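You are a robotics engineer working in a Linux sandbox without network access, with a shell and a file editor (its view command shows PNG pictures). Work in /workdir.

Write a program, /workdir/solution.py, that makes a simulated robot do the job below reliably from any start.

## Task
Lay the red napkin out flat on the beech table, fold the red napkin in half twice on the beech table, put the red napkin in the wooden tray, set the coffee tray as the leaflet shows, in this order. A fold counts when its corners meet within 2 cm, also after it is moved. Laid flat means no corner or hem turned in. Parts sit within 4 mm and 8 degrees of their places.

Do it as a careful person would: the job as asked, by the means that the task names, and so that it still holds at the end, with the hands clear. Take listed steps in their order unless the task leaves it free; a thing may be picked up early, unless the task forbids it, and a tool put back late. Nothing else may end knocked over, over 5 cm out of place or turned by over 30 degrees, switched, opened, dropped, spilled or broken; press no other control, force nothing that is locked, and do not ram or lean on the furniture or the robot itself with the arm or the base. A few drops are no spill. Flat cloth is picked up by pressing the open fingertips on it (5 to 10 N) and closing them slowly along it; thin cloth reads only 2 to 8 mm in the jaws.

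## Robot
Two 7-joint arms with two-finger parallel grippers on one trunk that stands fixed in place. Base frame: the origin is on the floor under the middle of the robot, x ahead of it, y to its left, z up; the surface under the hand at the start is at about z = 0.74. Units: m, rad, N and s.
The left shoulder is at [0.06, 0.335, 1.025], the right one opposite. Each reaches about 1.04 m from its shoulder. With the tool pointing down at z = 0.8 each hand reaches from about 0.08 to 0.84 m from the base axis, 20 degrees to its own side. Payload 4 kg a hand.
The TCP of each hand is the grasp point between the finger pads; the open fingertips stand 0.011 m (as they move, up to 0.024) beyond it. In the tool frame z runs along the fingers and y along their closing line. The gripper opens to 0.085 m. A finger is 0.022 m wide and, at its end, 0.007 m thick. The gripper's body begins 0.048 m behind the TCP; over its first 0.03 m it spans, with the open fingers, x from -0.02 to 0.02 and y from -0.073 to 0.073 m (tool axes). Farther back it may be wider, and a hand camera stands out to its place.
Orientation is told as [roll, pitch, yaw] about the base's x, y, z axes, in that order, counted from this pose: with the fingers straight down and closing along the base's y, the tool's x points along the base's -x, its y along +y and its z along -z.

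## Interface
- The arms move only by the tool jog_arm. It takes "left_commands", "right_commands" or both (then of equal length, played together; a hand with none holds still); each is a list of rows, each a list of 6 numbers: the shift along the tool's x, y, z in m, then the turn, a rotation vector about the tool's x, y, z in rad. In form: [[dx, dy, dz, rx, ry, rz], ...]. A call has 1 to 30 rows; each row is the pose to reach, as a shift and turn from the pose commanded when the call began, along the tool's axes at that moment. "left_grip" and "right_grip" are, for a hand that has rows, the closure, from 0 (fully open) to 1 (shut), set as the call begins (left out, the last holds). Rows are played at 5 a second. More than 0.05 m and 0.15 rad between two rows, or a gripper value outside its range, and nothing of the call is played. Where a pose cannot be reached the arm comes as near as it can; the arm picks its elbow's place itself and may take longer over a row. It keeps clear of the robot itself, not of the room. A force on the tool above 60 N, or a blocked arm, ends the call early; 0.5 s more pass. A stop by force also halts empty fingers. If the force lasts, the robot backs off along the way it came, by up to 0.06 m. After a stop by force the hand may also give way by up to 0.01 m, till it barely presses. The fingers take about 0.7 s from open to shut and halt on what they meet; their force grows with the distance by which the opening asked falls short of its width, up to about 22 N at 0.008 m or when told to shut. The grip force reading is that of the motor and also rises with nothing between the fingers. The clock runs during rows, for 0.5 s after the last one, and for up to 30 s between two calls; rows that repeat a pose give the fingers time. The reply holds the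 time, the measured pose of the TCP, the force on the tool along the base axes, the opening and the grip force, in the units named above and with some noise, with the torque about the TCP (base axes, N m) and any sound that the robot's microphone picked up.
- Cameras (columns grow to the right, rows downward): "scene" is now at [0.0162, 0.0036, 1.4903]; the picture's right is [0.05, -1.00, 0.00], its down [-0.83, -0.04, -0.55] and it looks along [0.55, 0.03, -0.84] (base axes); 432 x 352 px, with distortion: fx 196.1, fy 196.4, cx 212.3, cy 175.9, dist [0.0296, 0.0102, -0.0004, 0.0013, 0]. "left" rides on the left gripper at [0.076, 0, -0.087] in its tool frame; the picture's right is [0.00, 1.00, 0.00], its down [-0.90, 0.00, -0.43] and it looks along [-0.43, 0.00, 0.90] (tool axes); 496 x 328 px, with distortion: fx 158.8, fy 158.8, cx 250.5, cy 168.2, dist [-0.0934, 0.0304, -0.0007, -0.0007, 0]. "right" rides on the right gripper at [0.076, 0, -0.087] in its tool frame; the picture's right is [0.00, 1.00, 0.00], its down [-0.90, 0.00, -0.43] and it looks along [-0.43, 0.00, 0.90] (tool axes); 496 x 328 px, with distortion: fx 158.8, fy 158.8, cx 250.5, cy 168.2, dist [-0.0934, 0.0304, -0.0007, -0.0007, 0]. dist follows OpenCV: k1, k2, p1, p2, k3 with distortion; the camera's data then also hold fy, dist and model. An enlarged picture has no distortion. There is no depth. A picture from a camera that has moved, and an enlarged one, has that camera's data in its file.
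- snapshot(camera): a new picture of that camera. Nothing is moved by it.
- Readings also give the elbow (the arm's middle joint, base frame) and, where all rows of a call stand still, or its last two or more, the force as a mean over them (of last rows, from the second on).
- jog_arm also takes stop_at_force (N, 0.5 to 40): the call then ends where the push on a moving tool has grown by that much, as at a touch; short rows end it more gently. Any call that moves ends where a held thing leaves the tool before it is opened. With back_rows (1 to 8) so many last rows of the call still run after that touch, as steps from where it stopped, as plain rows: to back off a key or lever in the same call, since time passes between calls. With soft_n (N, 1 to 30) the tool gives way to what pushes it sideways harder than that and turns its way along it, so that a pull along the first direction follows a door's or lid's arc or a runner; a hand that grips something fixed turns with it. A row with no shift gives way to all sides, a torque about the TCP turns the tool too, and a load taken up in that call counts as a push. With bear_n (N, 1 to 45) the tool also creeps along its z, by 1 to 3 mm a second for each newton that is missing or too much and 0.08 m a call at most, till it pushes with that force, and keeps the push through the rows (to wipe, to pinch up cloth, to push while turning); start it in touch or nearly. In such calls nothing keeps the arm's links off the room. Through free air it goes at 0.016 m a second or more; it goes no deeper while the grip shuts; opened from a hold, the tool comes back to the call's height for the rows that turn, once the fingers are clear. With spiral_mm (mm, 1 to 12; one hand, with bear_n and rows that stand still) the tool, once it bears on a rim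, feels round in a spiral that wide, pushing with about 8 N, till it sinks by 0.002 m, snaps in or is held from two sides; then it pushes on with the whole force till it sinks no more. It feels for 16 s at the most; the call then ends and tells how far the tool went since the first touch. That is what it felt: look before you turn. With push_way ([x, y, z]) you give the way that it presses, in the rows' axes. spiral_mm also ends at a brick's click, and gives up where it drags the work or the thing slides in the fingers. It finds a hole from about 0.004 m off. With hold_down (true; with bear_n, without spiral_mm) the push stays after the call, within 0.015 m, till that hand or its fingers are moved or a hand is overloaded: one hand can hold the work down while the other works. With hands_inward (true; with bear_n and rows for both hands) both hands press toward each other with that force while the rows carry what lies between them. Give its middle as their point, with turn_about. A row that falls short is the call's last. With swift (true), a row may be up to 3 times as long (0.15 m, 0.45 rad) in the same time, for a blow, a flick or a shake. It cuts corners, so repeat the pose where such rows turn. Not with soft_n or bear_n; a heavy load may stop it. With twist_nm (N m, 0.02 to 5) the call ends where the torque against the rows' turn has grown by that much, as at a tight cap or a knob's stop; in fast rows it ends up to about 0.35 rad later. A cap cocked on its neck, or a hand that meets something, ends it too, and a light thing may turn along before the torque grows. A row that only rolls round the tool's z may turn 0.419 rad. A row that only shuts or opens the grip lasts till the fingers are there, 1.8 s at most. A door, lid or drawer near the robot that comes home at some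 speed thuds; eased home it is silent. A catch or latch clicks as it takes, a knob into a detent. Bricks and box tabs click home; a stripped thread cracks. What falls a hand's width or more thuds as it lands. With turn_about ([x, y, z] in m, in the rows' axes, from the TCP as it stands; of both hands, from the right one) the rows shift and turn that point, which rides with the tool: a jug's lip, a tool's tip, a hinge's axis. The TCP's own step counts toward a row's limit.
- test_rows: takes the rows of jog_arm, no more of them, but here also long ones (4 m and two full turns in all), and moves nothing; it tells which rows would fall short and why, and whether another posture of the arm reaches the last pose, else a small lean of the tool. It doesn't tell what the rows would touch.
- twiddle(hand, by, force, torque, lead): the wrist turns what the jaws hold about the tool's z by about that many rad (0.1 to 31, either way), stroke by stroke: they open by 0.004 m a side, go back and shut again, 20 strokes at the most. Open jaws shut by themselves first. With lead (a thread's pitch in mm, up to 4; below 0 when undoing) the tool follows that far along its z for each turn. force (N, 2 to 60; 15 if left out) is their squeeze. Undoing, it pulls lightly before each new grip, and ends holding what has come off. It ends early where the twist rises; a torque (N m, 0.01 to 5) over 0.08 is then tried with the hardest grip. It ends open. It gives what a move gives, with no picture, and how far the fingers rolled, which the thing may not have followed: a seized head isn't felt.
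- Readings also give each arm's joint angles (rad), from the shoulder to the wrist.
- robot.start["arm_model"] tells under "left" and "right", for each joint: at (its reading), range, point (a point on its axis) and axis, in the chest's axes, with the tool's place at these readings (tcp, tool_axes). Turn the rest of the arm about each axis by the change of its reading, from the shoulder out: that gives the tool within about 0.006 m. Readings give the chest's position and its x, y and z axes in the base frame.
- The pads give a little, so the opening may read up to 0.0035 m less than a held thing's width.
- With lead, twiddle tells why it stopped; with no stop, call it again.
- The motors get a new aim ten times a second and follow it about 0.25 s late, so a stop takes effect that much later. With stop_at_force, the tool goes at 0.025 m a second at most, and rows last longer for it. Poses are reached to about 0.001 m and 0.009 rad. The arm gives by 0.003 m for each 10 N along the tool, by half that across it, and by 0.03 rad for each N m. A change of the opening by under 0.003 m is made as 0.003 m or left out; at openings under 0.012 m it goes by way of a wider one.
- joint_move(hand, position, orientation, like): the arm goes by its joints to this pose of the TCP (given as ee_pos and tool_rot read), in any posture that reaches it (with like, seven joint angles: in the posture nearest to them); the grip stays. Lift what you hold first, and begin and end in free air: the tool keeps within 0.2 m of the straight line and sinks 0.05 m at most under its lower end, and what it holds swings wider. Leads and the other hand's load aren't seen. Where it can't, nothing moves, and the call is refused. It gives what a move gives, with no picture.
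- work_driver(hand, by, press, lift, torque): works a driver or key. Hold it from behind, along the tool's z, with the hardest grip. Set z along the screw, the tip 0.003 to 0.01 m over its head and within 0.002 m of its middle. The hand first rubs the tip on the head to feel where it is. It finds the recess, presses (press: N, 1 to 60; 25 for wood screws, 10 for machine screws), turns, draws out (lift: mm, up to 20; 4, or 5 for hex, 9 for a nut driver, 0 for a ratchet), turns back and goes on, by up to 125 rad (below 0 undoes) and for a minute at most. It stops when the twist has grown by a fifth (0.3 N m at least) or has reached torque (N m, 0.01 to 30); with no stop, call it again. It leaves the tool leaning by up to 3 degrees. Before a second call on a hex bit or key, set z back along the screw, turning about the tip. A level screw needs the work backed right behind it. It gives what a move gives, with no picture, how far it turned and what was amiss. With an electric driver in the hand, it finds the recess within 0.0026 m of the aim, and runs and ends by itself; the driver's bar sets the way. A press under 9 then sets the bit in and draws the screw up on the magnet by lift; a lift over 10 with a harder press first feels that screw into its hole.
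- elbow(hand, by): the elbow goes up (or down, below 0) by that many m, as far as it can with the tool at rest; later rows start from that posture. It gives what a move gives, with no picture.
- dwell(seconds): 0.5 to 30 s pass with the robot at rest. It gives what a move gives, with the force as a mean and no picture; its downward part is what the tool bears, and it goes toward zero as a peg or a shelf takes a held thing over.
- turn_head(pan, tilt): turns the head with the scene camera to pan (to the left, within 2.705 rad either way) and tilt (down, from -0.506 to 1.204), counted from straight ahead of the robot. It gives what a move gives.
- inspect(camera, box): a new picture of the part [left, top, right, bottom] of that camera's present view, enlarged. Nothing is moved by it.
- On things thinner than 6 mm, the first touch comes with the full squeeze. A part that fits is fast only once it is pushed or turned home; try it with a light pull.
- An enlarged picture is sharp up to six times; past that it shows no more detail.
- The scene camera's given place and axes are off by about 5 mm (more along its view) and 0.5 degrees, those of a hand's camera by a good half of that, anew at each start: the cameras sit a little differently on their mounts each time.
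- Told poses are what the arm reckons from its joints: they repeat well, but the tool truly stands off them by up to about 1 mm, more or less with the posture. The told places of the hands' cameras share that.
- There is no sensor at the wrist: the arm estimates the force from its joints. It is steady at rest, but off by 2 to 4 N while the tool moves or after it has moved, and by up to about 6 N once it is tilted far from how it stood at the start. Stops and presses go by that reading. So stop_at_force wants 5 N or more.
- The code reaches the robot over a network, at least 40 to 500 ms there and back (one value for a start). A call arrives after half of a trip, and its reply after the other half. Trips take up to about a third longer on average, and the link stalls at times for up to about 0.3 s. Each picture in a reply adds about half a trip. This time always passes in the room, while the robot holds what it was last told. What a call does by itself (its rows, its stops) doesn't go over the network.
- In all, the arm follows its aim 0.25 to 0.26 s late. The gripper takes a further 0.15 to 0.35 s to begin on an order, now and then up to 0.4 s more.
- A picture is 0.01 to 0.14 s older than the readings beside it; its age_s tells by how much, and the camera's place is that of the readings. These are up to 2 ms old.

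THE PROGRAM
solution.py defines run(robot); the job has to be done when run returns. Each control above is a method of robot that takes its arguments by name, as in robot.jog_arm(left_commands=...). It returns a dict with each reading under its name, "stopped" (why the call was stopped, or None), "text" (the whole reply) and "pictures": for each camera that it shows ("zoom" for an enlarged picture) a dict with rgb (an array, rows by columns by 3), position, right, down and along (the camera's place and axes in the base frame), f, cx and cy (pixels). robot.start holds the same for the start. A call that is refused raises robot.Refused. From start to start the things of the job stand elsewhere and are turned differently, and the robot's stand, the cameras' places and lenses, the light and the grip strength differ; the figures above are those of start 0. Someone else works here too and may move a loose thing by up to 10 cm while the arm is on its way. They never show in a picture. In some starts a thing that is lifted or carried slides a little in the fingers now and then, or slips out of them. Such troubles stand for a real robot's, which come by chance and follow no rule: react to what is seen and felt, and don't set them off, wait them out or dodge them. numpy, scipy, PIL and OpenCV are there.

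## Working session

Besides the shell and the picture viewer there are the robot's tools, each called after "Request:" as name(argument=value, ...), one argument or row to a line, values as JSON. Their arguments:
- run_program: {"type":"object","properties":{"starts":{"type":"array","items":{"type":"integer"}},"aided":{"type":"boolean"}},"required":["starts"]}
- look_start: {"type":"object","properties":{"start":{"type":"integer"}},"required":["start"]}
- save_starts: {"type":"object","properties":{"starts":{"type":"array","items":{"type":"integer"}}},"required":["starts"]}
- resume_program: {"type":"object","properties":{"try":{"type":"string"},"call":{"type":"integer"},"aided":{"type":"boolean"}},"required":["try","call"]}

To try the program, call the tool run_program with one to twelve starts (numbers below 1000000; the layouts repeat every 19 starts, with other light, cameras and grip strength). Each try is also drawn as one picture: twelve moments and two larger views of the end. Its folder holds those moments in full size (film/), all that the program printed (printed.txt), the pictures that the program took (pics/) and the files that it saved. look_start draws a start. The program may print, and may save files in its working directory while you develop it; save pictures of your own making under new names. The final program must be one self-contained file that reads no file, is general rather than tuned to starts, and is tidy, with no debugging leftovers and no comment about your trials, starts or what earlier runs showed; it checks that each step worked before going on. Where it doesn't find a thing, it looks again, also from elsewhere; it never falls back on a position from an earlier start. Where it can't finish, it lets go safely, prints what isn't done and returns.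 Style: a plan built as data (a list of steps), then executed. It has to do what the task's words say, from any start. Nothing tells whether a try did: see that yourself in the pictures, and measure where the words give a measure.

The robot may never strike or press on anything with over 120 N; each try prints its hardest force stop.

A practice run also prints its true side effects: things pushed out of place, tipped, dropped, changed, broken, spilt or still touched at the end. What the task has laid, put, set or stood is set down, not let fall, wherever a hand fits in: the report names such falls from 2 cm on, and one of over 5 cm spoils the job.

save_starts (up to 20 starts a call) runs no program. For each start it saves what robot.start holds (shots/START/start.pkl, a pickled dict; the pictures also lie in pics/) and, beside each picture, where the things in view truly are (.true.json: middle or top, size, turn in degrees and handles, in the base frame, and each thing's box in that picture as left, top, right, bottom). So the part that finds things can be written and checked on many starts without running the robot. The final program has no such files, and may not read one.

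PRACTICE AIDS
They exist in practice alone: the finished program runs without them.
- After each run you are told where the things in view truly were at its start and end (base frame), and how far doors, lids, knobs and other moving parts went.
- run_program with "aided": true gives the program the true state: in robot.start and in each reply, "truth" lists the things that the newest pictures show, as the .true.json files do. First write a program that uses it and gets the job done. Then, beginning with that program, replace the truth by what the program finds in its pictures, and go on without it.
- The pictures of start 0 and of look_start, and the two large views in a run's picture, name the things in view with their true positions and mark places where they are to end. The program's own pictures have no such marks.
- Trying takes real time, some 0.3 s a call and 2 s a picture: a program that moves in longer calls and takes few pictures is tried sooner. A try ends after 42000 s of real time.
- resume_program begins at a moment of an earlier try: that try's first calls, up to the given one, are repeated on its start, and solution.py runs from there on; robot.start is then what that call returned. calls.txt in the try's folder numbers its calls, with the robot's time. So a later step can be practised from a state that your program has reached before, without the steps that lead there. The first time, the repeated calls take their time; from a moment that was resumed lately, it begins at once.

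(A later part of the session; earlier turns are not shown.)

```bash
cd /workdir && cat src/42_flatten.py src/45_fold.py
```

```text
# ---------------------------------------------------------------- laying the napkin flat

HANG_Z = 1.075           # of the fingertips, with the napkin hanging clear of the table
SPREADS = 20


class Hold(Pinch):
    """A pinch on the outline, with what is known of the place: the hems it lies on and the corner it is."""

    def __init__(self, spot, ridge, opening, worth, hems=(), corner=None):
        super().__init__(spot, ridge, opening)
        self.worth, self.hems, self.corner = worth, set(hems) - {-1}, corner

    def with_yaw(self, yaw):
        hold = copy.copy(self)
        hold.ridge = yaw
        return hold


def holds_on(job, cloth):
    """The places at which the napkin can be taken. Each miss makes the jaws open wider."""
    room, outline, normal, count = job.room, cloth.outline, cloth.normal, len(cloth.outline)
    wider = 0.008 * min(job.misses, 2)
    hem_at = np.full(count, -1)
    for number, (first, size) in enumerate(cloth.hem_runs()):
        hem_at[(first + np.arange(size)) % count] = number if size > 30 else -1
    holds = [Hold(corner.xy + RIDGE_INSET * along + (RIDGE_OFFSET + wider / 2) * across, heading(along), 0.04 + wider,
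                  2 * corner.score - 0.7, hem_at[[corner.index - 5, (corner.index + 5) % count]], corner)
             for corner in cloth.corners for along, across in (corner.legs, corner.legs[::-1])]
    inward = np.roll(outline, 22, axis=0) + np.roll(outline, -22, axis=0) - 2 * outline
    sharpness = np.sum(inward * normal, axis=1) / 0.044
    tips = (sharpness == ndimage.maximum_filter1d(sharpness, 25, mode="wrap")) & (sharpness > 0.4)
    inward = inward * (sharpness > 0)[:, None] + 0.01 * normal
    spots = outline + 0.025 * inward / length(inward)[:, None]
    weave = cloth.weave_at(spots)
    for i in np.flatnonzero((tips | (np.arange(count) % 14 == 0)) & ~cloth.cut):
        if any(length(corner.xy - outline[i]) < 0.04 for corner in cloth.corners):
            continue
        if hem_at[i] >= 0 and sharpness[i] < 0.2:
            holds.append(Hold(outline[i] + RIDGE_INSET * normal[i], heading(normal[i]), 0.05 + wider, 0.45, [hem_at[i]]))
        else:
            holds += [Hold(spots[i], weave[i] + quarter, 0.05 + wider, 0.7 * sharpness[i] * tips[i])
                      for quarter in (0, np.pi / 2)]

    def free(hold):
        fingers = hold.spot + np.outer((1, -1), unit(hold.ridge + np.pi / 2)) * (hold.opening / 2 + 0.004)
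        off_rim = np.abs(room.things["wooden tray"].outside_by(fingers) + 0.005).min() > 0.02
        return (room.on_table(fingers, 0.008).all() and room.clearance(fingers, but="wooden tray").min() > 0.02
                and off_rim and cloth.view.at(cloth.mask, hold.spot) > 0.5)

    return [hold for hold in holds if free(hold)]


def share_a_hem(first, second):
    """Whether two holds are neighbouring corners."""
    return bool(first.corner and second.corner and first.corner.parity != second.corner.parity
                and min(first.corner.score, second.corner.score) > 0.77 and length(first.spot - second.spot) < 0.30)


def promise(first, second):
    """How well the napkin is likely to open when it hangs from these two holds."""
    line = first.spot - second.spot
    span, worth = length(line), first.worth + second.worth
    if span < 0.15:
        return -np.inf
    worth += sum(0.4 * abs(unit(hold.ridge) @ line) / span for hold in (first, second) if hold.corner)
    if share_a_hem(first, second):
        return worth + 3
    if first.hems & second.hems:
        return worth + 1 + 3 * span
    return worth - 8 * max(span - 0.24, 0) - 2 * bool(first.corner and second.corner)


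class Spread:
    """One go at spreading the napkin: lift it, pull it taut between the hands, and draw it over the table."""

    def __init__(self, job, holds):
        self.job, self.y = job, job.strip_middle()
        room = job.room
        self.far = min(room.back(self.y + 0.17), room.back(self.y - 0.17))
        self.turn, self.way, self.span, self.widest = 0.0, 1, 0.0, 0.0
        self.by_corners = len(holds) == 2 and share_a_hem(*holds.values())
        if len(holds) == 2:
            line = holds["left"].spot - holds["right"].spot
            self.turn = wrap(np.pi / 2 - heading(line))
            self.span = length(line) - sum(length(slack) for slack in slack_for(holds).values())
            self.widest = 0.35
        if self.by_corners:
            self.way = 1 if sum(turned(sum(hold.corner.legs), self.turn)[0] for hold in holds.values()) < 0 else -1
            self.widest = NAPKIN - sum(RIDGE_INSET if abs(unit(hold.ridge) @ direction(line)) > 0.707
                                       else RIDGE_OFFSET + hold.opening / 2 for hold in holds.values())
        self.end = min(self.far - 0.03, room.front + 0.35) - 0.06 if self.way > 0 else room.front + 0.085
        choices = [self._wrist_choices(hand, hold) for hand, hold in holds.items()]
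        self.cost, best = min(((self._cost(choice), choice) for choice in itertools.product(*choices)),
                              key=lambda option: option[0])
        self.holds = {hand: hold for hand, (_, hold, _) in zip(holds, best)}
        self.last_yaws = {hand: yaw for hand, (_, _, yaw) in zip(holds, best)}

    def _wrist_choices(self, hand, hold):
        """The best ways to turn a wrist: what each costs, the hold with its yaw, and the yaw at the end."""
        room, choices = self.job.room, []
        middle = middle_yaw(hand, hold.spot)
        nearest = middle + wrap(hold.ridge - middle, np.pi)
        for yaw in (nearest, nearest - np.sign(nearest - middle) * np.pi):
            first = awkwardness(room, hand, hold.with_yaw(yaw).tool(hand, 0.0))
            for quarters in (np.floor, np.ceil):
                last_yaw = quarters((yaw + self.turn) / (np.pi / 2)) * np.pi / 2
                last = fingertips_at((self.end, self.y + SIDE[hand] * self.span / 2), TABLE_Z, last_yaw)
                twist = abs(last_yaw - yaw - self.turn) * (1.5 if self.by_corners else 0.25)
                cost = first + awkwardness(room, hand, within_reach(hand, last)) + twist
                choices.append((cost + 0.02 * abs(SIDE[hand] * yaw - 1.6), hold.with_yaw(yaw), last_yaw))
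        return choices

    def _cost(self, choice):
        cost = sum(part[0] for part in choice)
        if len(choice) == 1:
            return cost
        holds = {hand: hold for hand, (_, hold, _) in zip(HANDS, choice)}
        slack, parked = slack_for(holds), self.job.rig.aim
        down = [shifted(hold.tool(hand, 0.0), xy=slack[hand]) for hand, hold in holds.items()]
        pairs = [down, [shifted(tool, xy=0.2 * (parked[hand][:2] - tool[:2])) for hand, tool in zip(HANDS, down)],
                 [pose((0, SIDE[hand] * self.span / 2), 1, yaw) for hand, (_, _, yaw) in zip(HANDS, choice)]]
        return (cost + 100 * max(crowding(*pair) for pair in pairs) + 4 * max(abs(self.turn) - 1.65, 0)
                + 0.08 * abs(self.turn) + 0.3 * (self.way < 0))

    def _poses(self, hands, middle, z, span, part=1.0):
        """The hands about this middle, with this part of their turn done."""
        line = unit(np.pi / 2 - (1 - part) * self.turn)
        yaws = {hand: (1 - part) * self.holds[hand].ridge + part * self.last_yaws[hand] for hand in hands}
        return {hand: within_reach(hand, fingertips_at(middle + SIDE[hand] * line * span / 2, z, yaws[hand]))
                for hand in hands}

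    def _tips(self, hands):
        rig = self.job.rig
        tips = np.array([(rig.aim[hand][:3] + SHUT_TIP * axes_of(rig.aim[hand])[:, 2])[:2] for hand in hands])
        return tips.mean(axis=0), length(tips[0] - tips[-1])

    def run(self, cloth):
        job, rig, front = self.job, self.job.rig, self.job.room.front
        if not take(job, cloth, self.holds):
            return
        hands = list(self.holds)
        start, span = self._tips(hands)
        above = np.array([front + 0.03 if self.way > 0 else min(self.end + 0.27, self.far - 0.03), self.y])
        follow(job, [self._poses(hands, start + part * (above - start), z, span, part)
                     for part, z in ((0, 0.80), (0.25, 0.90), (0.5, 0.98), (0.75, 1.04), (1, HANG_Z))])
        if len(holding(job, hands)) == 2 and self.widest > span + 0.004:
            taut = not rig.move(self._poses(hands, above, HANG_Z, self.widest), stop_at_force=5)
            span = self._tips(hands)[1] - 0.01 * taut
        held = holding(job, hands)
        if len(held) == 1 < len(hands):
            other, = set(hands) - set(held)
            rig.dash({other: pose((0.42, 0.38 * SIDE[other]), 1.08, rig.aim[other][5])})
            hands, span = held, 0.0
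        if held:
            self._lay(hands, span, above[0])

    def _lay(self, hands, span, start):
        """Lay the napkin down behind the hands: drawn over the table's front edge, or lowered toward the robot."""
        front, end, way = self.job.room.front, self.end, self.way
        if way > 0:
            path = [(front - 0.025, 1.035), (front - 0.025, 0.915), (front + 0.11, 0.80)]
        else:
            path = [(start + part * (end - start), z) for part, z in ((0, 1.035), (0.2, 0.985), (0.5, 0.90), (0.8, 0.815))]
        path += [(end + 0.008 * way, 0.772), (end, TABLE_Z + 0.004)]
        follow(self.job, [self._poses(hands, np.array([x, self.y]), z, span) for x, z in path], speed=0.18)
        sweeps = {}
        for hand in hands:
            outward, across = np.array([way, SIDE[hand] * (span > 0)]), unit(self.last_yaws[hand] + np.pi / 2)
            sweeps[hand] = outward * (0.015, 0.004) + across * (across @ outward) * self.holds[hand].opening / 2
        let_go(self.job, {hand: self.holds[hand].opening + 0.004 for hand in hands}, sweeps)


def plan_spread(job, cloth, one_handed):
    """The most promising way to lift the napkin that also suits the arms."""
    holds = holds_on(job, cloth)
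    if not holds:
        raise StepFailed("no part of the napkin lies free")
    for hold in holds:
        hold.worth += job.chance.normal(0, 0.06 + 0.15 * job.misses)
    pairs = [(promise(*pair), pair) for pair in itertools.combinations(holds, 2) if not one_handed]
    best, best_value = None, -1.0
    for value, pair in sorted(pairs, key=lambda option: -option[0])[:60]:
        for left, right in (pair, pair[::-1]):
            if value > best_value and left.spot[1] > right.spot[1] - 0.06:
                spread = Spread(job, {"left": left, "right": right})
                if value - spread.cost > best_value and spread.cost < 1.5:
                    best, best_value = spread, value - spread.cost
    if best:
        return best
    singles = sorted(holds, key=lambda hold: -hold.worth - 4 * length(hold.spot - cloth.middle))[:6]
    spreads = [(hold, Spread(job, {hand: hold})) for hold in singles for hand in HANDS]
    return min(spreads, key=lambda option: option[1].cost + 0.1 * singles.index(option[0]))[1]


def smooth_out(job, cloth):
    """Stroke the corners outward with the shut fingertips, two opposite ones at a time."""
    rig, corners = job.rig, cloth.quadrangle()
    for left, right in (corners[[0, 2]], corners[[1, 3]]):
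        line = direction(left - right)
        spots = {"left": left - 0.026 * line, "right": right + 0.026 * line}
        above, down = ({hand: within_reach(hand, fingertips_at(spot, z, SIDE[hand] * np.pi / 2))
                        for hand, spot in spots.items()} for z in (0.80, TABLE_Z + 0.005))
        rig.dash(above, dict.fromkeys(HANDS, 0.0))
        rig.move(down, speed=0.12)
        stroke = np.clip((NAPKIN * np.sqrt(2) - length(left - right)) / 2, 0, 0.02) + 0.006
        rig.move({hand: [rig.aim[hand]] * 3 + [shifted(rig.aim[hand], xy=SIDE[hand] * stroke * line)] for hand in HANDS},
                 speed=0.04, rest=1, bear_n=4)
        rig.move({hand: shifted(rig.aim[hand], 0.06) for hand in HANDS}, speed=0.15)


def lies_flat(cloth, slack=0.0):
    """Whether the outline is the whole square, with no corner or hem turned in."""
    return (cloth.area > (0.965 - 3 * slack) * NAPKIN ** 2 and cloth.sides().min() > 0.278 - slack
            and cloth.bulge() < 0.012 + slack / 2 and cloth.hem.mean() > 0.8)


def flatten(job):
    """Spread the napkin again and again, each time by the best places that show, till it lies flat."""
    smoothed, areas = 0, []
    for _ in range(SPREADS):
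        cloth = look_at_napkin(job)
        if lies_flat(cloth, 0.004 * smoothed) and (len(cloth.corners) == 4 or not smoothed):
            return
        if len(cloth.corners) == 4 and lies_flat(cloth, 0.03) and smoothed < 2:
            smooth_out(job, cloth)
            smoothed += 1
            continue
        areas += [cloth.area] * (not job.misses)
        stuck = len(areas) > 3 and max(areas[-3:]) < 0.5 * NAPKIN ** 2
        spread = plan_spread(job, cloth, one_handed=stuck or job.misses > 3)
        if len(spread.holds) == 1:
            areas.clear()
        spread.run(cloth)
        smoothed = 0
    raise StepFailed("the napkin would not lie flat")


# ---------------------------------------------------------------- folding the napkin and putting it away

FORWARD = np.array([1.0, 0.0])
FOLD_TRIES = 4


def is_rectangle(cloth, size, slack):
    """Whether the outline is a rectangle of this depth and width."""
    return np.abs(cloth.sides() - np.tile(size, 2)).max() < slack and cloth.bulge() < slack


def axes_across(cloth):
    """The middle of a rectangular outline, and the directions forward and to the left along its sides."""
    far_left, near_left, near_right, far_right = corners = cloth.quadrangle()
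    leftward = direction(far_left + near_left - near_right - far_right)
    return corners.mean(axis=0), turned(leftward, -np.pi / 2), leftward


def slip_off(job, hands, way, reach):
    """Open the leaning fingers a little and draw them off the crease that they have laid down."""
    rig = job.rig
    rig.stay(hands, gap=0.02, rows=2)
    rig.move({hand: [shifted(rig.aim[hand], 0.0, way * reach), shifted(rig.aim[hand], 0.07, way * (reach + 0.015))]
              for hand in hands}, speed=0.1, go_on=True)


def fold_once(job):
    """Lift the napkin by the middles of its side hems, so that it hangs folded, and draw it onto the table."""
    front, y = job.room.front, job.strip_middle()
    for _ in range(FOLD_TRIES):
        cloth = look_at_napkin(job)
        if not is_rectangle(cloth, (NAPKIN, NAPKIN), 0.035):
            break
        corners = cloth.quadrangle()
        middles = {"left": corners[:2].mean(axis=0), "right": corners[2:].mean(axis=0)}
        line = direction(middles["left"] - middles["right"])
        pinches = {hand: Pinch(cloth.edge_towards(middle, SIDE[hand] * line) - SIDE[hand] * RIDGE_INSET * line,
                               heading(line) - np.pi * (hand == "right"), 0.042 + 0.004 * job.misses)
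                   for hand, middle in middles.items()}
        if not take(job, cloth, pinches):
            continue
        span = length(pinches["left"].spot - pinches["right"].spot)
        path = [{hand: fingertips_at(pinch.spot, 0.92, pinch.ridge) for hand, pinch in pinches.items()}]
        path += [{hand: fingertips_at((front + x, y + SIDE[hand] * span / 2), z, SIDE[hand] * np.pi / 2, 0.5 * FORWARD)
                  for hand in HANDS} for x, z in ((-0.03, 0.92), (-0.03, 0.81), (0.06, 0.77), (0.21, 0.751))]
        follow(job, path, speed=0.15, rest=1)
        slip_off(job, HANDS, FORWARD, 0.03)
        if is_rectangle(look_at_napkin(job), (NAPKIN / 2, NAPKIN), 0.02):
            return
        break
    raise StepFailed("the first fold is not true")


def fold_again(job):
    """Lift the folded strip by the middles of its long edges, and lay it down toward the left."""
    for _ in range(FOLD_TRIES):
        cloth = look_at_napkin(job)
        if not is_rectangle(cloth, (NAPKIN / 2, NAPKIN), 0.025):
            break
        middle, forward, leftward = axes_across(cloth)
        near, far = cloth.edge_towards(middle, -forward), cloth.edge_towards(middle, forward)
        pinches = {"left": Pinch(far - 0.017 * forward, heading(forward) + np.pi, FOLD2[0], 0.05 * forward),
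                   "right": Pinch(near + FOLD2[1] * forward, heading(forward), FOLD2[0], -0.05 * forward)}
        if not take(job, cloth, pinches, force=FOLD2[2]):
            continue
        top, last = 0.93 - FOLD2[0] / 2, min(0.055, 0.085 - middle[1])

        def poses(along, z, lean):
            return {hand: fingertips_at(pinch.spot + along * leftward, z, pinch.ridge, pinch.lean + lean * leftward)
                    for hand, pinch in pinches.items()}

        follow(job, [poses(0, top, 0)], speed=0.15, rest=1)
        follow(job, [poses(last - 0.225, top, 0.4)], speed=0.15, rest=2)
        follow(job, [poses(last + along, z, 0.4) for along, z in
                     ((-0.205, top - 0.028), (-0.095, top - 0.068), (-0.035, 0.79), (0, 0.755))], speed=0.12, rest=1)
        slip_off(job, HANDS, leftward, 0.045)
        if is_rectangle(look_at_napkin(job), (NAPKIN / 2, NAPKIN / 2), 0.045):
            return
        break
    raise StepFailed("the second fold is not true")


def scoop_up(job):
    """Take the folded napkin by the middle of its far crease. Returns that crease's outward direction.

    One finger holds the layers down while the other, on the table, pushes them all up against it.
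    """
    rig = job.rig
    for _ in range(FOLD_TRIES):
        cloth = look_at_napkin(job)
        middle, forward, leftward = axes_across(cloth)
        pinch = Pinch(cloth.edge_towards(middle, forward) - 0.021 * forward, heading(leftward), 0.06, 0.09 * forward)
        if approach(job, cloth, {"left": pinch}):
            rig.move({"left": pinch.tool("left", 0.007)}, speed=0.12)
            rig.stay(["left"], rows=4, bear_n=7)
            for gap in (0.045, 0.03, 0.015, 0.0):
                rig.move({"left": shifted(rig.aim["left"], xy=-0.0075 * forward)}, {"left": gap}, speed=0.02, bear_n=7)
            if holding(job, ["left"]):
                job.misses = 0
                return forward
            let_go(job, {"left": 0.054}, {"left": 0.027 * forward})
        job.misses += 1
    raise StepFailed("the folded napkin could not be picked up")


def move_folded(job, find_place):
    """Lift the folded napkin, which lets its layers hang true, and lay it down at a place."""
    rig = job.rig
    forward = scoop_up(job)
    spot, yaw = rig.aim["left"][:2].copy(), rig.aim["left"][5]
    follow(job, [{"left": fingertips_at(spot - back * forward, z, yaw)} for back, z in ((0.03, 0.82), (0.06, 0.905))],
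           speed=0.15, rest=1)
    centre, way, floor = find_place()
    yaw += wrap(heading(way) - heading(forward))
    follow(job, [{"left": within_reach("left", fingertips_at(centre + along * way, z, yaw))} for along, z in
                 ((-0.16, 0.905), (-0.15, 0.85), (-0.08, 0.815), (-0.02, 0.785), (0.025, floor + 0.007))],
           speed=0.12, spin=0.5, rest=1)
    rig.stay(["left"], rows=2, bear_n=4)
    for gap in (0.018, 0.036, 0.054):
        rig.move({"left": shifted(rig.aim["left"], xy=0.009 * way)}, {"left": gap}, speed=0.025, go_on=True, bear_n=4)
    rig.move({"left": shifted(rig.aim["left"], 0.1)}, speed=0.12, go_on=True)


def square_up(job):
    move_folded(job, lambda: (np.array([job.room.front + 0.17, job.strip_middle()]), FORWARD, TABLE_Z))
    look_at_napkin(job)


def put_away(job):
    def in_wooden_tray():
        tray = job.room.things["wooden tray"]
        return tray.centre, unit(np.pi / 2 + wrap(tray.yaw, np.pi / 2)), TABLE_Z + 0.005

    look_at_wooden_tray(job)
    move_folded(job, in_wooden_tray)
```

```bash
cd /workdir && cat dev/x0.py dev/x1.py dev/wrap.py dev/n1.py dev/pb.py dev/mk.sh dev/draw.py dev/t.py dev/cyc.py
```

```text
X=np.array([1.0,0]); Y=np.array([0,1.0])
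def C3(): return np.array(TRUTH['red napkin']['own_corners'])
def peek(job,tag,hands=('right',),scene=False):
    rig=job.rig
    for h in hands:
        P=rig.snapshot(h); cv2.imwrite('top_%s%s.png'%(tag,h[0]),cv2.resize(P.rgb[:,60:440,::-1],None,fx=1.3,fy=1.3,interpolation=cv2.INTER_CUBIC))
    if scene or not hands:
        c=np.array(TRUTH['red napkin']['centre']); P=rig.enlarge('scene',c+0.16*np.array([(1,1,0),(1,-1,0),(-1,1,0),(-1,-1,0)])); cv2.imwrite('top_%ss.png'%tag,P.rgb[...,::-1])
    truth(tag); C=C3(); print(tag,(1000*(C-[0,0,0.74])).round().astype(int).tolist(),'gaps %.1f %.1f'%(1000*rig.gap('left'),1000*rig.gap('right')),apart()[-1])
def setup(robot):
    job=Job(Spy(robot)); log('START',_time.time()); rig=job.rig
    rig.camera_error['left'][:3]=(-.0008,-.0005,.0048); rig.camera_error['right'][:3]=(-.001,.0002,-.0033); rig.camera_error['scene'][:3]=(-.010,0,0)
    room=job.room=Room.__new__(Room); room.front,room.left=0.206,0.546
    room.things={'crockery tray':Box((.528,-.398),np.radians(-76),(.27,.19)),'wooden tray':Box((.376,.39),np.radians(-104),(.245,.245)),'leaflet':Box((.741,-.134),np.radians(-80),(.42,.2)),'coffee tray':Box((.304,-.362),np.radians(-84),(.25,.15))}
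    rig.snapshot('scene')
    if 'wooden tray' in TRUTH: room.things['wooden tray'].centre=np.array(TRUTH['wooden tray']['centre'][:2])
    return job
def strip():
    C=C3()[:,:2]; o=np.argsort(C[:,1]); R,L=C[o[:2]].mean(0),C[o[2:]].mean(0); line=direction(L-R); return L,R,line,turned(line,-np.pi/2)
def scoop(job,cloth,edges,outs,yaws,leans,inner=0.046,outer=0.008,force=7,tag='S'):
    rig=job.rig; g=inner+outer
    P={h:Pinch(edges[h]-outs[h]*(inner-g/2),yaws[h],g,leans[h]+0.06*outs[h]) for h in edges}
    rig.dash({h:[pose(0.7*rig.aim[h][:2]+0.3*p.spot,0.97,p.ridge),p.tool(h,0.12),p.tool(h,0.06)] for h,p in P.items()},dict.fromkeys(P,g))
    rig.move({h:p.tool(h,0.007) for h,p in P.items()},speed=0.12); rig.stay(P,rows=4,bear_n=force)
    for k in (2,1,0): rig.move({h:shifted(rig.aim[h],xy=-outs[h]*g/6) for h in P},dict.fromkeys(P,g*k/3),speed=0.02,bear_n=force)
    return {h:edges[h]-outs[h]*inner for h in edges}
def run(robot):
    job=setup(robot)
    try: body(job)
    except Exception: log(_tb.format_exc()); print(_tb.format_exc()[-400:])
    log('END',_time.time())
def quarter(job,guess):
    cloth=look_at_napkin(job); middle,forward,leftward=axes_across(cloth)
    out=max((forward,-forward,leftward,-leftward),key=lambda v:v@guess)
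    return cloth,cloth.edge_towards(middle,out),out
def hang(job,guess,centre,way,floor,tag,inner=0.046,yaw=None,back=0.0):
    rig=job.rig; cloth,edge,out=quarter(job,guess)
    yaw=np.pi/2+wrap(heading(out),np.pi) if yaw is None else yaw
    if yaw<0.8: yaw+=np.pi
    tip=scoop(job,cloth,{'left':edge},{'left':out},{'left':yaw},{'left':np.zeros(2)},inner=inner)['left']; peek(job,tag+'1',('left',))
    follow(job,[{'left':fingertips_at(tip-b*out,z,yaw)} for b,z in((0.02,0.80),(0.06,0.875))],speed=0.15,rest=1); peek(job,tag+'2',())
    yaw+=wrap(heading(way)-heading(out))
    follow(job,[{'left':within_reach('left',fingertips_at(centre+a*way,z,yaw))} for a,z in((-0.16,0.875),(-0.15,0.85),(-0.08,0.815),(-0.02,0.785),(0.025,floor+0.007))],speed=0.12,spin=0.5,rest=1)
    peek(job,tag+'3',('left',))
    rig.stay(['left'],rows=2,bear_n=4)
    for gap in (0.018,0.036,0.054): rig.move({'left':shifted(rig.aim['left'],xy=(0.009-back)*way)},{'left':gap},speed=0.025,go_on=True,bear_n=4)
    rig.move({'left':shifted(rig.aim['left'],0.1)},speed=0.12,go_on=True); peek(job,tag+'4',('left',))
def iron(job,edge,line,yaw,tag,z=0.749):
    rig=job.rig; h='left'
    rig.dash({h:fingertips_at(edge-0.062*line,0.81,yaw)},{h:0.0})
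    rig.move({h:[fingertips_at(edge-0.062*line,z,yaw),fingertips_at(edge-0.014*line,z,yaw)]},speed=0.08,rest=1); peek(job,tag+'1',(h,))
    rig.stay([h],rows=5,bear_n=8); peek(job,tag+'2',(h,))
    rig.move({h:shifted(rig.aim[h],0.1)},speed=0.15); peek(job,tag+'3',(h,))
def tow(job,K,left,fwd,tag,aside=0.02,z=0.79,inner=0.046):
    rig=job.rig; h='left'; yaw=heading(fwd)+np.pi
    tip=scoop(job,None,{h:K+aside*fwd},{h:left},{h:yaw},{h:np.zeros(2)},inner=inner)[h]; peek(job,tag+'1',(h,))
    t=TRUTH['wooden tray']; c=np.array(t['centre'][:2]); ty=wrap(np.radians(t['yaw']),np.pi/2)
    diag=heading(left)+np.pi/4
    last=np.pi/2+ty+0.3
    end=c+0.058*unit(last)
    mid=end-0.2*unit(last)
    print('path',r3(tip),r3(mid),r3(end))
    follow(job,[{h:fingertips_at(tip+0.03*left,z-0.01,yaw-0.15)},{h:fingertips_at(mid,z,yaw+last-diag)}],speed=0.1,spin=0.5,rest=1); peek(job,tag+'2',(h,))
    yaw+=last-diag
    follow(job,[{h:fingertips_at(end-0.1*unit(last),z,yaw)}],speed=0.1,rest=1); peek(job,tag+'3',(h,))
    follow(job,[{h:fingertips_at(end-0.04*unit(last),z-0.015,yaw)},{h:fingertips_at(end,0.756,yaw)}],speed=0.1,rest=1); peek(job,tag+'4',(h,))
    out=unit(yaw-np.pi/2)
    for gap in (0.018,0.036,0.054): rig.move({h:shifted(rig.aim[h],xy=0.009*out)},{h:gap},speed=0.025,go_on=True)
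    peek(job,tag+'5',(h,))
    rig.move({h:shifted(rig.aim[h],0.1)},speed=0.12,go_on=True); peek(job,tag+'6',(h,))
def body(job):
    tow(job,np.array([0.286,0.15]),Y,X,'T')


# ================================================================ development harness
import time as _time, pickle as _pickle, traceback as _tb
_LOG=open('log.txt','a')
def log(*a): print(' '.join(map(str,a)).replace(', ',',').replace('-0.0,','0,').replace('0.0,','0,').replace('[0.','[.').replace(',0.',',.').replace('-0.','-.'),file=_LOG,flush=True)
def r3(v,n=3): return np.round(np.asarray(v,float),n).tolist()
TRUTH={}
class Spy:
    def __init__(s,robot):
        s.r=robot; s.Refused=robot.Refused; s.n=0; s.start=robot.start; s.note(s.start)
        if 'left_ee_pos' not in s.start: s.start=s.dwell(seconds=0.5)
    def note(s,o):
        for t in (o.get('truth') or []): TRUTH[t['name']]=t
    def __getattr__(s,name):
        f=getattr(s.r,name)
        def call(**k):
            t=_time.time(); o=f(**k); s.n+=1; s.note(o)
            if name in('snapshot','inspect'): log('#%d'%s.n,name,k.get('camera')); return o
            hs=[h for h in HANDS if h+'_commands' in k or k.get('hand')==h]
            opts={a:b for a,b in k.items() if not a.endswith('commands') and a not in('like',)}
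            log('#%d'%s.n,name[:4],len(k.get(hs[0]+'_commands',[])) if hs else '',{a:(round(b,2) if isinstance(b,float) else b) for a,b in opts.items()},'t',o.get('time'),o.get('stopped') or '',
                *['%s %s %s F%s gap %s q%s'%(h[0].upper(),r3(o[h+'_ee_pos']),r3(o[h+'_tool_rot'],2),r3(o[h+'_contact_force'],0),o[h+'_finger_gap'],r3(o[h+'_joint angles'],1)) for h in hs if h+'_ee_pos' in o])
            ex=[l for l in o['text'].split('\n') if l and not l.startswith(('left_','right_','time','chest','head','left joints','right joints'))]
            if ex: log('    ',ex)
            return o
        return call
def ip(p): return tuple(int(round(float(v))) for v in p)
_PIC=[0]; _LAST={}; LIMIT=[1e9]
class TimeUp(Exception): pass
def save_cloth(c,tag,pinches=()):
    n=TRUTH.get('red napkin'); o=draw_cloth(c,n and n['own_corners'],'%s %s'%(tag,n['lies_open'] if n else ''))
    for h,p in pinches:
        col=(0,255,0) if h=='left' else (255,255,0); a=unit(p.ridge); b=unit(p.ridge+np.pi/2)*p.opening/2
        for sg in(1,-1): cv2.line(o,ip(c.view.pixel(p.spot+sg*b-0.011*a)),ip(c.view.pixel(p.spot+sg*b+0.011*a)),col,3)
    cv2.imwrite('top_%s.png'%tag,o)
def apart():
    C=np.array(TRUTH['red napkin']['own_corners']); return sorted(int(1000*length(a[:2]-b[:2])) for a,b in itertools.combinations(C,2))
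def truth(tag):
    n=TRUTH.get('red napkin')
    if n: log('TRUE',tag,n['lies_open'],n['top_z'],n['own_corners'],apart())
_look=look_at_napkin
def look_at_napkin(job):
    c=_look(job); _PIC[0]+=1; _LAST['tag']='%02d'%_PIC[0]
    log('LOOK',_LAST['tag'],'call',job.rig.robot.n,'t',job.rig.reply['time'],'area %.3f hem %.2f'%(c.area/NAPKIN**2,c.hem.mean()),'sides',r3(c.sides()),'bulge %.3f'%c.bulge(),'corners',[(r3(k.xy),round(k.score,2),k.parity) for k in c.corners])
    truth(_LAST['tag']); save_cloth(c,_LAST['tag'])
    if job.rig.reply['time']>LIMIT[0] or job.misses>5: raise TimeUp()
    return c
_approach=approach
def approach(job,cloth,pinches):
    log('TAKE',{h:(('corner' if getattr(p,'corner',None) else 'hem' if getattr(p,'hems',None) else 'fold'),r3(p.spot),round(np.degrees(p.ridge)),round(p.opening,3)) for h,p in pinches.items()})
    save_cloth(cloth,_LAST['tag'],pinches.items()); before={h:p.spot.copy() for h,p in pinches.items()}
    o=_approach(job,cloth,pinches); log('NEAR',o,{h:r3(1000*(p.spot-before[h]),1) for h,p in pinches.items()}); return o
_shift_to=Cloth.shift_to
def shift_to(self,other,xy):
    o=_shift_to(self,other,xy); log('  like %.2f'%o[1]); return o
Cloth.shift_to=shift_to
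_plan=plan_spread
def plan_spread(job,cloth,one_handed):
    t=_time.process_time(); s=_plan(job,cloth,one_handed)
    log('PLAN n',len(s.holds),'by_corners',s.by_corners,'way',s.way,'turn %.2f span %.3f widest %.3f cost %.2f cpu %.1f'%(s.turn,s.span,s.widest,s.cost,_time.process_time()-t)); return s
SPREADS=30
FOLD2=(0.064,0.016,10)
VARIANTS=[(0.064,0.016,10),(0.072,0.0245,10),(0.072,0.008,10)]
_slip=slip_off
_follow=follow
def follow(job,ws,**k):
    o=_follow(job,ws,**k)
    if _LAST.get('peek'): job.rig.snapshot('right'); truth('hang')
    return o
def run(robot):
    global FOLD2
    job=Job(Spy(robot)); log('START',_time.time()); LIMIT[0]=340
    k=int(1000*TRUTH['red napkin']['centre'][0]) if TRUTH else 0
    try:
        survey(job); log('ROOM',job.room.front,job.room.left,{n:(r3(b.centre),round(np.degrees(b.yaw))) for n,b in job.room.things.items()},{c:r3(1000*e,1) for c,e in job.rig.camera_error.items()})
        make_room(job); log('SIDES',job.room.free_sides())
        for rnd in range(5):
            FOLD2=VARIANTS[(k+rnd)%3]
            try:
                flatten(job); log('STEP flat'); print('flat',int(job.rig.reply['time']),TRUTH.get('red napkin',{}).get('lies_open'),end='; ')
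                fold_once(job); log('STEP fold1'); print('fold1',apart()[:2],end='; ')
            except StepFailed as e:
                log('FAILED',e); print(e,end='; '); continue
            _LAST['peek']=True
            try: fold_again(job); ok=True
            except StepFailed as e: log('FAILED',e); ok=False
            _LAST['peek']=False
            log('STEP fold2',FOLD2); print('fold2',FOLD2[:2],ok,apart()[-1],end='; ')
            try:
                square_up(job); log('STEP square'); print('square',apart()[-1],end='; ')
                if job.rig.reply['time']>215:
                    put_away(job); job.park(-0.3,0.0); job.rig.enlarge('scene',at_height(job.room.things['wooden tray'].corners(),0.75)); truth('tray'); print('tray',apart()[-1],end='; ')
                    return_wooden_tray(job); truth('end'); break
            except StepFailed as e: log('FAILED',e); print(e,end='; ')
    except TimeUp: print('time up')
    except StepFailed as e: print(e)
    except Exception: log(_tb.format_exc()); print(_tb.format_exc()[-300:])
    log('END',_time.time())
"""planner bench on saved looks"""
import sys; exec(open('/workdir/dev/zs.py').read().split("if __name__")[0])
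class FakeRig: pass
def job_of(run,s):
    L=open(f'/workdir/runs/{run}_start{s}/log.txt').read().split('\n')
    l=[x for x in L if x.startswith('ROOM')][0]; w=l.split(' ',3); things,errs=w[3].split('} {'); things=eval(things+'}'); errs=eval('{'+errs)
    room=Room.__new__(Room); room.front,room.left=float(w[1]),float(w[2])
    size={'crockery tray':(.27,.19),'wooden tray':(.245,.245),'leaflet':(.42,.2),'coffee tray':(.25,.15)}
    room.things={n:Box(c,np.radians(y),size[n]) for n,(c,y) in things.items()}
    sides=eval([x for x in L if x.startswith('SIDES')][0][6:])
    room.things['wooden tray'].centre[1]+=sides[1]-room.free_sides()[1]
    job=Job.__new__(Job); job.room=room; job.misses=0; job.chance=np.random.default_rng(0); job.rig=FakeRig()
    r,l=room.free_sides(); job.rig.aim={'left':pose((0.42,max(l+.06,.28)),1.02,np.pi/2),'right':pose((0.42,min(r-.06,-.28)),1.02,-np.pi/2)}
    job.err=np.array(errs['scene'])/1000; return job
def cloth_of(job,f):
    room=job.room; right,left=room.free_sides(); low=(room.front-0.01,right-0.02); high=(max(room.back(right),room.back(left)),left+0.02)
    return see_cloth(job,loadpic(f).corrected(job.err),low,high)
def crop(o,c,half=185):
    p=ip(c.view.pixel(c.outline.min(0)/2+c.outline.max(0)/2)); o=cv2.copyMakeBorder(o,half,half,half,half,cv2.BORDER_CONSTANT); return o[p[1]:p[1]+2*half,p[0]:p[0]+2*half].copy()
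def show_plan(run,s,tag):
    job=job_of(run,s); f,C,op=looks(run,s)[tag]; c=cloth_of(job,f); sp=plan_spread(job,c,False); o=draw_cloth(c,None,'')
    for h,p in sp.holds.items():
        col=(0,200,0) if h=='left' else (255,200,0); a=unit(p.ridge); b=unit(p.ridge+np.pi/2)*p.opening/2
        for sg in(1,-1): cv2.line(o,ip(c.view.pixel(p.spot+sg*b-0.011*a)),ip(c.view.pixel(p.spot+sg*b+0.011*a)),col,4)
    o=crop(o,c); cv2.putText(o,'%s:%s %s w%d t%.1f s%.2f c%.2f'%(s,tag,op,sp.way,sp.turn,sp.span,sp.cost),(2,14),0,0.5,(0,0,0),2); return o
if __name__=='__main__':
    run,cols,sc=sys.argv[1],int(sys.argv[2]),float(sys.argv[3])
    grid([show_plan(run,*a.split(':')) for a in sys.argv[4:]],cols,scale=sc)
#!/bin/bash
# mk.sh experiment.py
cd /workdir; cat src/[1-8]*.py dev/wrap.py dev/wrapc.py dev/draw.py "$1" > solution.py; python3 -m py_compile solution.py && python3 -m pyflakes solution.py 2>/dev/null | grep -v redefinition | head
def ip(p): return tuple(int(round(float(v))) for v in p)
def draw_cloth(c,truth=None,label=''):
    v=c.view; o=np.clip(v.rgb[...,::-1]-4,0,255).astype(np.uint8).copy()
    if c.found:
        px=v.pixel(c.outline); n=len(px)
        cv2.polylines(o,[px.round().astype(np.int32)],True,(60,60,60),1)
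        for a,m in c.hem_runs():
            if m>25: cv2.polylines(o,[(px-v.pixel(c.outline+c.normal*0.003)+px)[(a+np.arange(m))%n].round().astype(np.int32)],False,(255,80,0),2)
        for k in c.corners:
            cv2.circle(o,ip(v.pixel(k.xy)),9,(255,0,255) if k.parity else (0,255,255),2); cv2.putText(o,'%d'%(100*k.score),ip(v.pixel(k.xy-sum(k.legs)*0.018)+[-8,4]),0,0.45,(0,0,0),1)
    if truth is not None:
        for i,q in enumerate(truth): cv2.putText(o,str(i),ip(v.pixel(np.array(q[:2]))+[-5,5]),0,0.55,(0,150,0),2)
    cv2.putText(o,label,(2,14),0,0.55,(0,0,0),2)
    return o
import sys,json,glob,pickle,os,importlib.util,time
import numpy as np,cv2
def build(*parts):
    ns={}
    exec(compile(''.join(open(f).read() for f in sorted(glob.glob('/workdir/src/*.py'))),'sol','exec'),ns); return ns
globals().update(build())
def loadpic(path):
    p=json.load(open(path[:-4]+'.json')); p['rgb']=cv2.imread(path)[:,:,::-1].copy(); return Picture(p)
def grid(ims,cols,out='/tmp/m0.png',scale=1):
    H=max(i.shape[0] for i in ims);W=max(i.shape[1] for i in ims); rows=(len(ims)+cols-1)//cols
    M=np.zeros((rows*H,cols*W,3),np.uint8)
    for k,i in enumerate(ims):
        r,c=divmod(k,cols); M[r*H:r*H+i.shape[0],c*W:c*W+i.shape[1]]=i
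    if scale!=1: M=cv2.resize(M,None,fx=scale,fy=scale,interpolation=cv2.INTER_AREA)
    cv2.imwrite(out,M)
exec(open('/workdir/dev/draw.py').read())
def picmap(d):
    """log call number -> picture file"""
    ns=[int(l.split()[0][1:]) for l in open(d+'/log.txt') if l.startswith('#') and l.split()[1] in('snapshot','inspect')]
    fs=[f for f in sorted(glob.glob(d+'/pics/*.png')) if not f.split('/')[-1].startswith('000')]
    return dict(zip(ns,fs[-len(ns):] if len(fs)>len(ns) else fs))
import sys,re,glob
run=sys.argv[1]
ss=sys.argv[2].split(',') if len(sys.argv)>2 else [d.split('start')[1] for d in sorted(glob.glob(f'runs/{run}_start*'))]
for s in ss:
    print('==',s); out=''; on=False
    for l in open(f'runs/{run}_start{s}/log.txt'):
        if l.startswith('LOOK'):
            if out: print(out)
            w=l.split(); out='%s c%s a%s k%d '%(w[1],w[3],w[7][1:4],l.count('([')); on=False; first=True
        elif l.startswith('TRUE') and out and first: out+='op%s '%l.split()[2]; first=False
        elif l.startswith('PLAN'): w=l.split(); out+='%s w%s t%s '%('BC' if w[4]=='True' else '',w[6],w[8])
        elif l.startswith('TAKE'): out+='+'.join(re.findall(r"\('(\w+)'",l))
        elif l.startswith('NEAR'): out+=' NOTNEAR' if 'False' in l else ''
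        elif l.startswith(('STEP','FAILED')): out+=' ['+l.strip()+']'
        elif l.startswith('#') and 'jog' in l and out:
            g=[round(1000*float(x),1) for x in re.findall(r'gap ([-\d.]+)',l)]
            F=re.findall(r'F\[(.*?)\]',l); P=[eval(x) for x in re.findall(r'[LR] (\[.*?\])',l)]
            st=re.search(r' t [\d.]+ (.*?) ?[LR] \[',l).group(1).strip()[:20]
            if "_grip': 1.0" in l: on=True; out+=' |%s%s'%('SMOOTH' if 'swift' in l else '',g); on='swift' not in l
            elif on and "_grip': 0." in l: on=False
            elif on and 'bear_n' not in l:
                sp=round(sum((a-b)**2 for a,b in zip(*P))**.5,3) if len(P)==2 else ''
                out+=' |%s%s %s%s'%('STR ' if 'stop_at' in l else '',sp,g,(' !'+st) if st else '')
        elif l.startswith('     [') and 'reach' in l: out+=' [reach]'
    print(out.replace(', ',','))
```

```bash
cd /workdir && cat src/50_partvis.py
```

```text
# ---------------------------------------------------------------- seeing the coffee things

FLOOR_Z = 0.744          # of the copper tray and of the crockery tray


def ramp(value, low, high):
    return np.clip((value - low) / (high - low), 0, 1)


def ring_of_points(radius, z, count):
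    """Points round a level circle about the origin, and the circle's direction at each."""
    angles = np.linspace(0, 2 * np.pi, count, endpoint=False)
    return at_height(radius * unit(angles).T, z), at_height(unit(angles + np.pi / 2).T, 0.0)


def line_of_points(first, last, count=8):
    return np.linspace(first, last, count), np.tile(direction(np.subtract(last, first)), (count, 1))


def joined(curves):
    return tuple(np.concatenate(part) for part in zip(*curves))


class View:
    """A picture prepared for matching: which way its edges run, whatever their contrast, and its tints."""

    def __init__(self, picture, blur=1.0):
        self.picture = picture
        image = cv2.GaussianBlur(np.log(picture.rgb.astype(np.float32) + 20), (0, 0), blur)
        down, right = np.gradient(image, axis=(0, 1))
        xx, yy, xy = (cv2.GaussianBlur((a * b).sum(axis=2), (0, 0), blur)
                      for a, b in ((right, right), (down, down), (right, down)))
        strength = 0.7 * (xx + yy) + 0.5 * cv2.GaussianBlur(xx + yy, (0, 0), 2.5 * blur) + (0.008 / blur) ** 2
        self.edges = (np.dstack([yy - xx, -2 * xy]) / strength[..., None]).astype(np.float32)
        rgb = cv2.GaussianBlur(picture.rgb.astype(np.float32), (0, 0), 0.7) + 4
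        red, yellow = np.log(rgb[..., 0] / rgb[..., 1]), np.log(rgb[..., 1] / rgb[..., 2])
        self.tints = {"white": ramp(np.abs(red) + np.abs(yellow), 0.42, 0.26) * ramp(rgb[..., 1], 50, 90),
                      "pink": ramp(np.abs(yellow), 0.25, 0.12) * ramp(red, -0.2, -0.08),
                      "brass": ramp(yellow, 0.45, 0.7) * ramp(red, 0.05, 0.2),
                      "lemon": ramp(yellow, 0.2, 0.45) * ramp(np.abs(red), 0.2, 0.12)}

    def edge_support(self, points, tangents):
        """For each point, up to about 1 if an edge runs through it along its tangent."""
        pixels = self.picture.project(points)
        x, y = np.moveaxis(self.picture.project(points + 0.001 * tangents) - pixels, -1, 0)
        edges = sample(self.edges, pixels)
        agreement = (edges[..., 0] * (x * x - y * y) + edges[..., 1] * 2 * x * y) / (x * x + y * y + 1e-9)
        return agreement * self.picture.holds(pixels)

    def blank(self, points):
        """Forget the edges of something known that lies within these points."""
        hull = cv2.convexHull(np.round(self.picture.project(points)).astype(np.int32))
        cv2.fillConvexPoly(self.edges, hull, (0, 0))

    def tint(self, name, points):
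        pixels = self.picture.project(points)
        return sample(self.tints[name], pixels) * self.picture.holds(pixels)


class Shape:
    """A round part, measured from the middle of its foot."""

    def __init__(self, radius, height, circles, tints=(), wall=None, marks=(), mark_tint=None, period=None, least=0.6):
        self.radius, self.height, self.wall, self.period, self.least = radius, height, wall, period, least
        self.circles = joined(ring_of_points(r, z, count) for r, z, count in circles)
        self.tints = [(name, ring_of_points(r, z, 10)[0]) for name, r, z in tints]
        self.marks = joined(line_of_points(*mark) for mark in marks)
        self.mark_tint = mark_tint

    def side_lines(self, eyes):
        """The wall's two outlines as seen from these places."""
        (r0, z0), (r1, z1) = self.wall
        heights = np.linspace(z0, z1, 8)
        radii = np.interp(heights, (z0, z1), (r0, r1))
        radius_at_eye = r0 + (r1 - r0) * (eyes[:, 2] - z0) / (z1 - z0)
        aside = np.arccos(np.clip(radius_at_eye / (length(eyes[:, :2]) + 1e-6), -1, 1))
        curves = []
        for sense in (1, -1):
            outward = unit(np.arctan2(eyes[:, 1], eyes[:, 0]) + sense * aside).T[:, None]
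            points = at_height(outward * radii[:, None], heights)
            curves.append((points, np.broadcast_to((points[:, -1:] - points[:, :1]) / (z1 - z0), points.shape)))
        return curves

    def match(self, feet, axes, views):
        """How well the pictures bear out each of these poses: by outline, weighed down where the tints differ."""
        total = 0
        for view in views:
            curves = [tuple(np.broadcast_to(part, (len(feet), *part.shape)) for part in self.circles)]
            if self.wall:
                curves += self.side_lines(((view.picture.position - feet)[:, None] @ axes)[:, 0])
            points, tangents = (np.concatenate(part, axis=1) @ np.swapaxes(axes, -1, -2) for part in zip(*curves))
            score = view.edge_support(feet[:, None] + points, tangents).mean(axis=1)
            for name, probes in self.tints:
                share = view.tint(name, feet[:, None] + probes @ np.swapaxes(axes, -1, -2)).mean(axis=1)
                score = score * ramp(share, -0.1, 0.5)
            total = total + score / len(views)
        return total


SWEET = [(0.0095 * x, 0.0095 * y, 0.016) for x, y in ((1, 1), (-1, 1), (-1, -1), (1, -1), (1, 1))]
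SHAPES = {
    "saucer": Shape(0.046, 0.020, [(0.0458, 0.0195, 40), (0.0444, 0.0198, 30), (0.0432, 0.019, 30), (0.020, 0.008, 16)],
                    [("white", 0.032, 0.011), ("white", 0.010, 0.006)]),
    "cup": Shape(0.0285, 0.055, [(0.0285, 0.055, 40), (0.026, 0.055, 30)], [("white", 0.018, 0.055)],
                 marks=[((0.033, y, 0.046), (0.042, y, 0.044)) for y in (0.003, -0.003)],
                 mark_tint=("white", (0.034, 0, 0.046), (0.043, 0, 0.044)), period=2 * np.pi),
    "tumbler": Shape(0.025, 0.072, [(0.024, 0.071, 40), (0.021, 0.001, 20)], wall=((0.0215, 0.008), (0.0245, 0.066)),
                     least=0.42),
    "dish": Shape(0.027, 0.027, [(0.0269, 0.027, 32), (0.0247, 0.027, 24)],
                  [("brass", 0.022, 0.026), ("pink", 0.005, 0.016)],
                  marks=list(zip(SWEET, SWEET[1:])), period=np.pi / 2),
    "lid": Shape(0.0275, 0.046, [(0.027, 0.0066, 40), (0.0064, 0.040, 12)],
                 [("brass", 0.020, 0.018), ("brass", 0.010, 0.026)]),
    "bottle": Shape(0.015, 0.080, [(0.015, 0.052, 24), (0.0076, 0.0775, 24)], [("lemon", 0.012, 0.056)],
                    wall=((0.015, 0.012), (0.015, 0.048)),
                    marks=[((-0.007, -0.0155, z), (0.007, -0.0155, z)) for z in (0.027, 0.033)],
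                    mark_tint=("white", (-0.007, -0.0155, 0.030), (0.007, -0.0155, 0.030)), period=2 * np.pi),
}


class Part:
    """Where one of the coffee things is: the middle of its foot, and its axes as a matrix's columns."""

    def __init__(self, name, foot, axes, score=0.0):
        self.name, self.shape = name, SHAPES[name]
        self.foot, self.axes, self.score = np.array(foot, float), axes, score

    @property
    def turn(self):
        return heading(self.axes[:, 0])

    @property
    def tilt(self):
        return float(np.arccos(min(self.axes[2, 2], 1.0)))

    def place(self, local):
        return self.foot + np.asarray(local) @ self.axes.T

    def bounds(self, margin):
        """Points that a picture has to hold to show the part with this margin."""
        return self.place(np.concatenate([ring_of_points(self.shape.radius + margin, z, 12)[0]
                                          for z in (0.0, self.shape.height)]))

    def best_of(self, twists, views, pivot=None):
        """The part after the best matching of these shifts and turns about the pivot, or about its top."""
        turns = Rotation.from_rotvec(twists[:, 3:]).as_matrix()
        pivot = self.place((0, 0, 0.9 * self.shape.height)) if pivot is None else pivot
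        feet, axes = pivot + twists[:, :3] + turns @ (self.foot - pivot), turns @ self.axes
        scores = self.shape.match(feet, axes, views)
        best = np.argmax(scores)
        return Part(self.name, feet[best], axes[best], float(scores[best]))

    def fitted(self, views, reach, free=2):
        """The pose near this one that matches best. Its first so many of x, y, z and two tilts may change."""
        scale = np.array([1, 1, 1, 25, 25, 0]) * np.eye(6)
        part = self.best_of(lattice(scale[:2] * 0.001, round(reach / 0.001)), views)
        for step in (0.001, 0.0005, 0.00025):
            for _ in range(12):
                before, part = part.score, part.best_of(lattice(scale[:free] * step, 1), views)
                if part.score < before + 1e-4:
                    break
        return part

    def with_marks_found(self, views):
        """The part turned about its axis to where its marks show best, if they show at all."""
        shape = self.shape
        angles = np.radians(np.arange(-180, 180)) * shape.period / (2 * np.pi)
        axes = self.axes @ Rotation.from_rotvec(angles[:, None] * [0, 0, 1]).as_matrix()
        points, tangents = (part @ np.swapaxes(axes, -1, -2) for part in shape.marks)
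        total = 0
        for view in views:
            scores = view.edge_support(self.foot + points, tangents).mean(axis=1)
            if shape.mark_tint:
                name, first, last = shape.mark_tint
                probes = self.foot + line_of_points(first, last)[0] @ np.swapaxes(axes, -1, -2)
                scores = scores * ramp(view.tint(name, probes).mean(axis=1), 0, 0.5)
            total = total + ndimage.gaussian_filter1d(scores, 2, mode="wrap")
        self.mark_score = float(total.max())
        return Part(self.name, self.foot, axes[np.argmax(total)], self.score) if total.max() > 0.25 else self


def upright(turn):
    return Rotation.from_rotvec((0, 0, turn)).as_matrix()


def parts_in(view, feet, names):
    """Those of these parts that stand at any of these places. The plainest are found first and then left out."""
    found = {}
    for name in sorted(names, key=("saucer", "dish", "cup", "lid", "bottle", "tumbler").index):
        scores = SHAPES[name].match(feet, np.eye(3)[None], [view])
        part = Part(name, feet[np.argmax(scores)], np.eye(3)).fitted([view], 0.002)
        if part.score > SHAPES[name].least:
            found[name] = part
            view.blank(part.bounds(0.002))
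    return found


# For each part that stands on the copper tray: the middle of its ring, in the tray's axes, and the inner radius.
RINGS = {"saucer": ((-0.064, 0.0), 0.027), "tumbler": ((0.042, 0.036), 0.022),
         "dish": ((0.086, -0.024), 0.021), "bottle": ((0.016, -0.044), 0.016)}
TRAY_RIM = joined(line_of_points((sense * x0, sense * y0, FLOOR_Z), (sense * x1, sense * y1, FLOOR_Z), 9)
                  for sense in (1, -1) for inset in (0.001, 0.005)
                  for x0, y0, x1, y1 in ((-0.09, 0.075 - inset, 0.09, 0.075 - inset),
                                         (0.125 - inset, -0.04, 0.125 - inset, 0.04)))


def ring_in(picture, xy, radius, reach):
    """The middle of the ring near this place, found by its dark inner wall, or None."""
    step, margin = 0.0005, radius + 0.004
    view = TopView(picture, xy - margin - reach, xy + margin + reach, step, FLOOR_Z)
    dark = cv2.morphologyEx(np.log(view.rgb[..., :2].sum(axis=2)), cv2.MORPH_BLACKHAT, np.ones((9, 9), np.uint8))
    half = int(margin / step)
    off = np.hypot(*np.mgrid[-half:half + 1, -half:half + 1]) * step - radius
    line, beside = (np.exp(-(off / width) ** 2) for width in (0.0008, 0.002))
    kernel = (line / line.sum() - beside / beside.sum()).astype(np.float32)
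    response = cv2.matchTemplate(dark / (dark + 0.05) * view.seen, kernel, cv2.TM_CCORR)
    _, score, _, pixel = cv2.minMaxLoc(cv2.resize(response, None, fx=4, fy=4, interpolation=cv2.INTER_CUBIC))
    return view.place((np.array(pixel) + 0.5) / 4 - 0.5 + half) if score > 0.085 else None


def tray_in(view, tray, reach):
    """The pose within this reach of the copper tray's known one at which its rim shows best, and how well."""
    best = np.array([*tray.centre, tray.yaw])
    for step, count in ((0.004, round(reach / 0.004)), (0.002, 2), (0.0007, 2)):
        shifts = lattice(np.eye(2) * step, count)
        options = []
        for yaw in best[2] + 10 * step * np.arange(-min(count, 8), min(count, 8) + 1):
            points, tangents = (part @ upright(yaw).T for part in TRAY_RIM)
            scores = view.edge_support(at_height(best[:2] + shifts, 0.0)[:, None] + points, tangents).mean(axis=1)
            options.append((scores.max(), *(best[:2] + shifts[np.argmax(scores)]), yaw))
        score, *best = max(options)
    return Box(best[:2], best[2], tray.size), score
```

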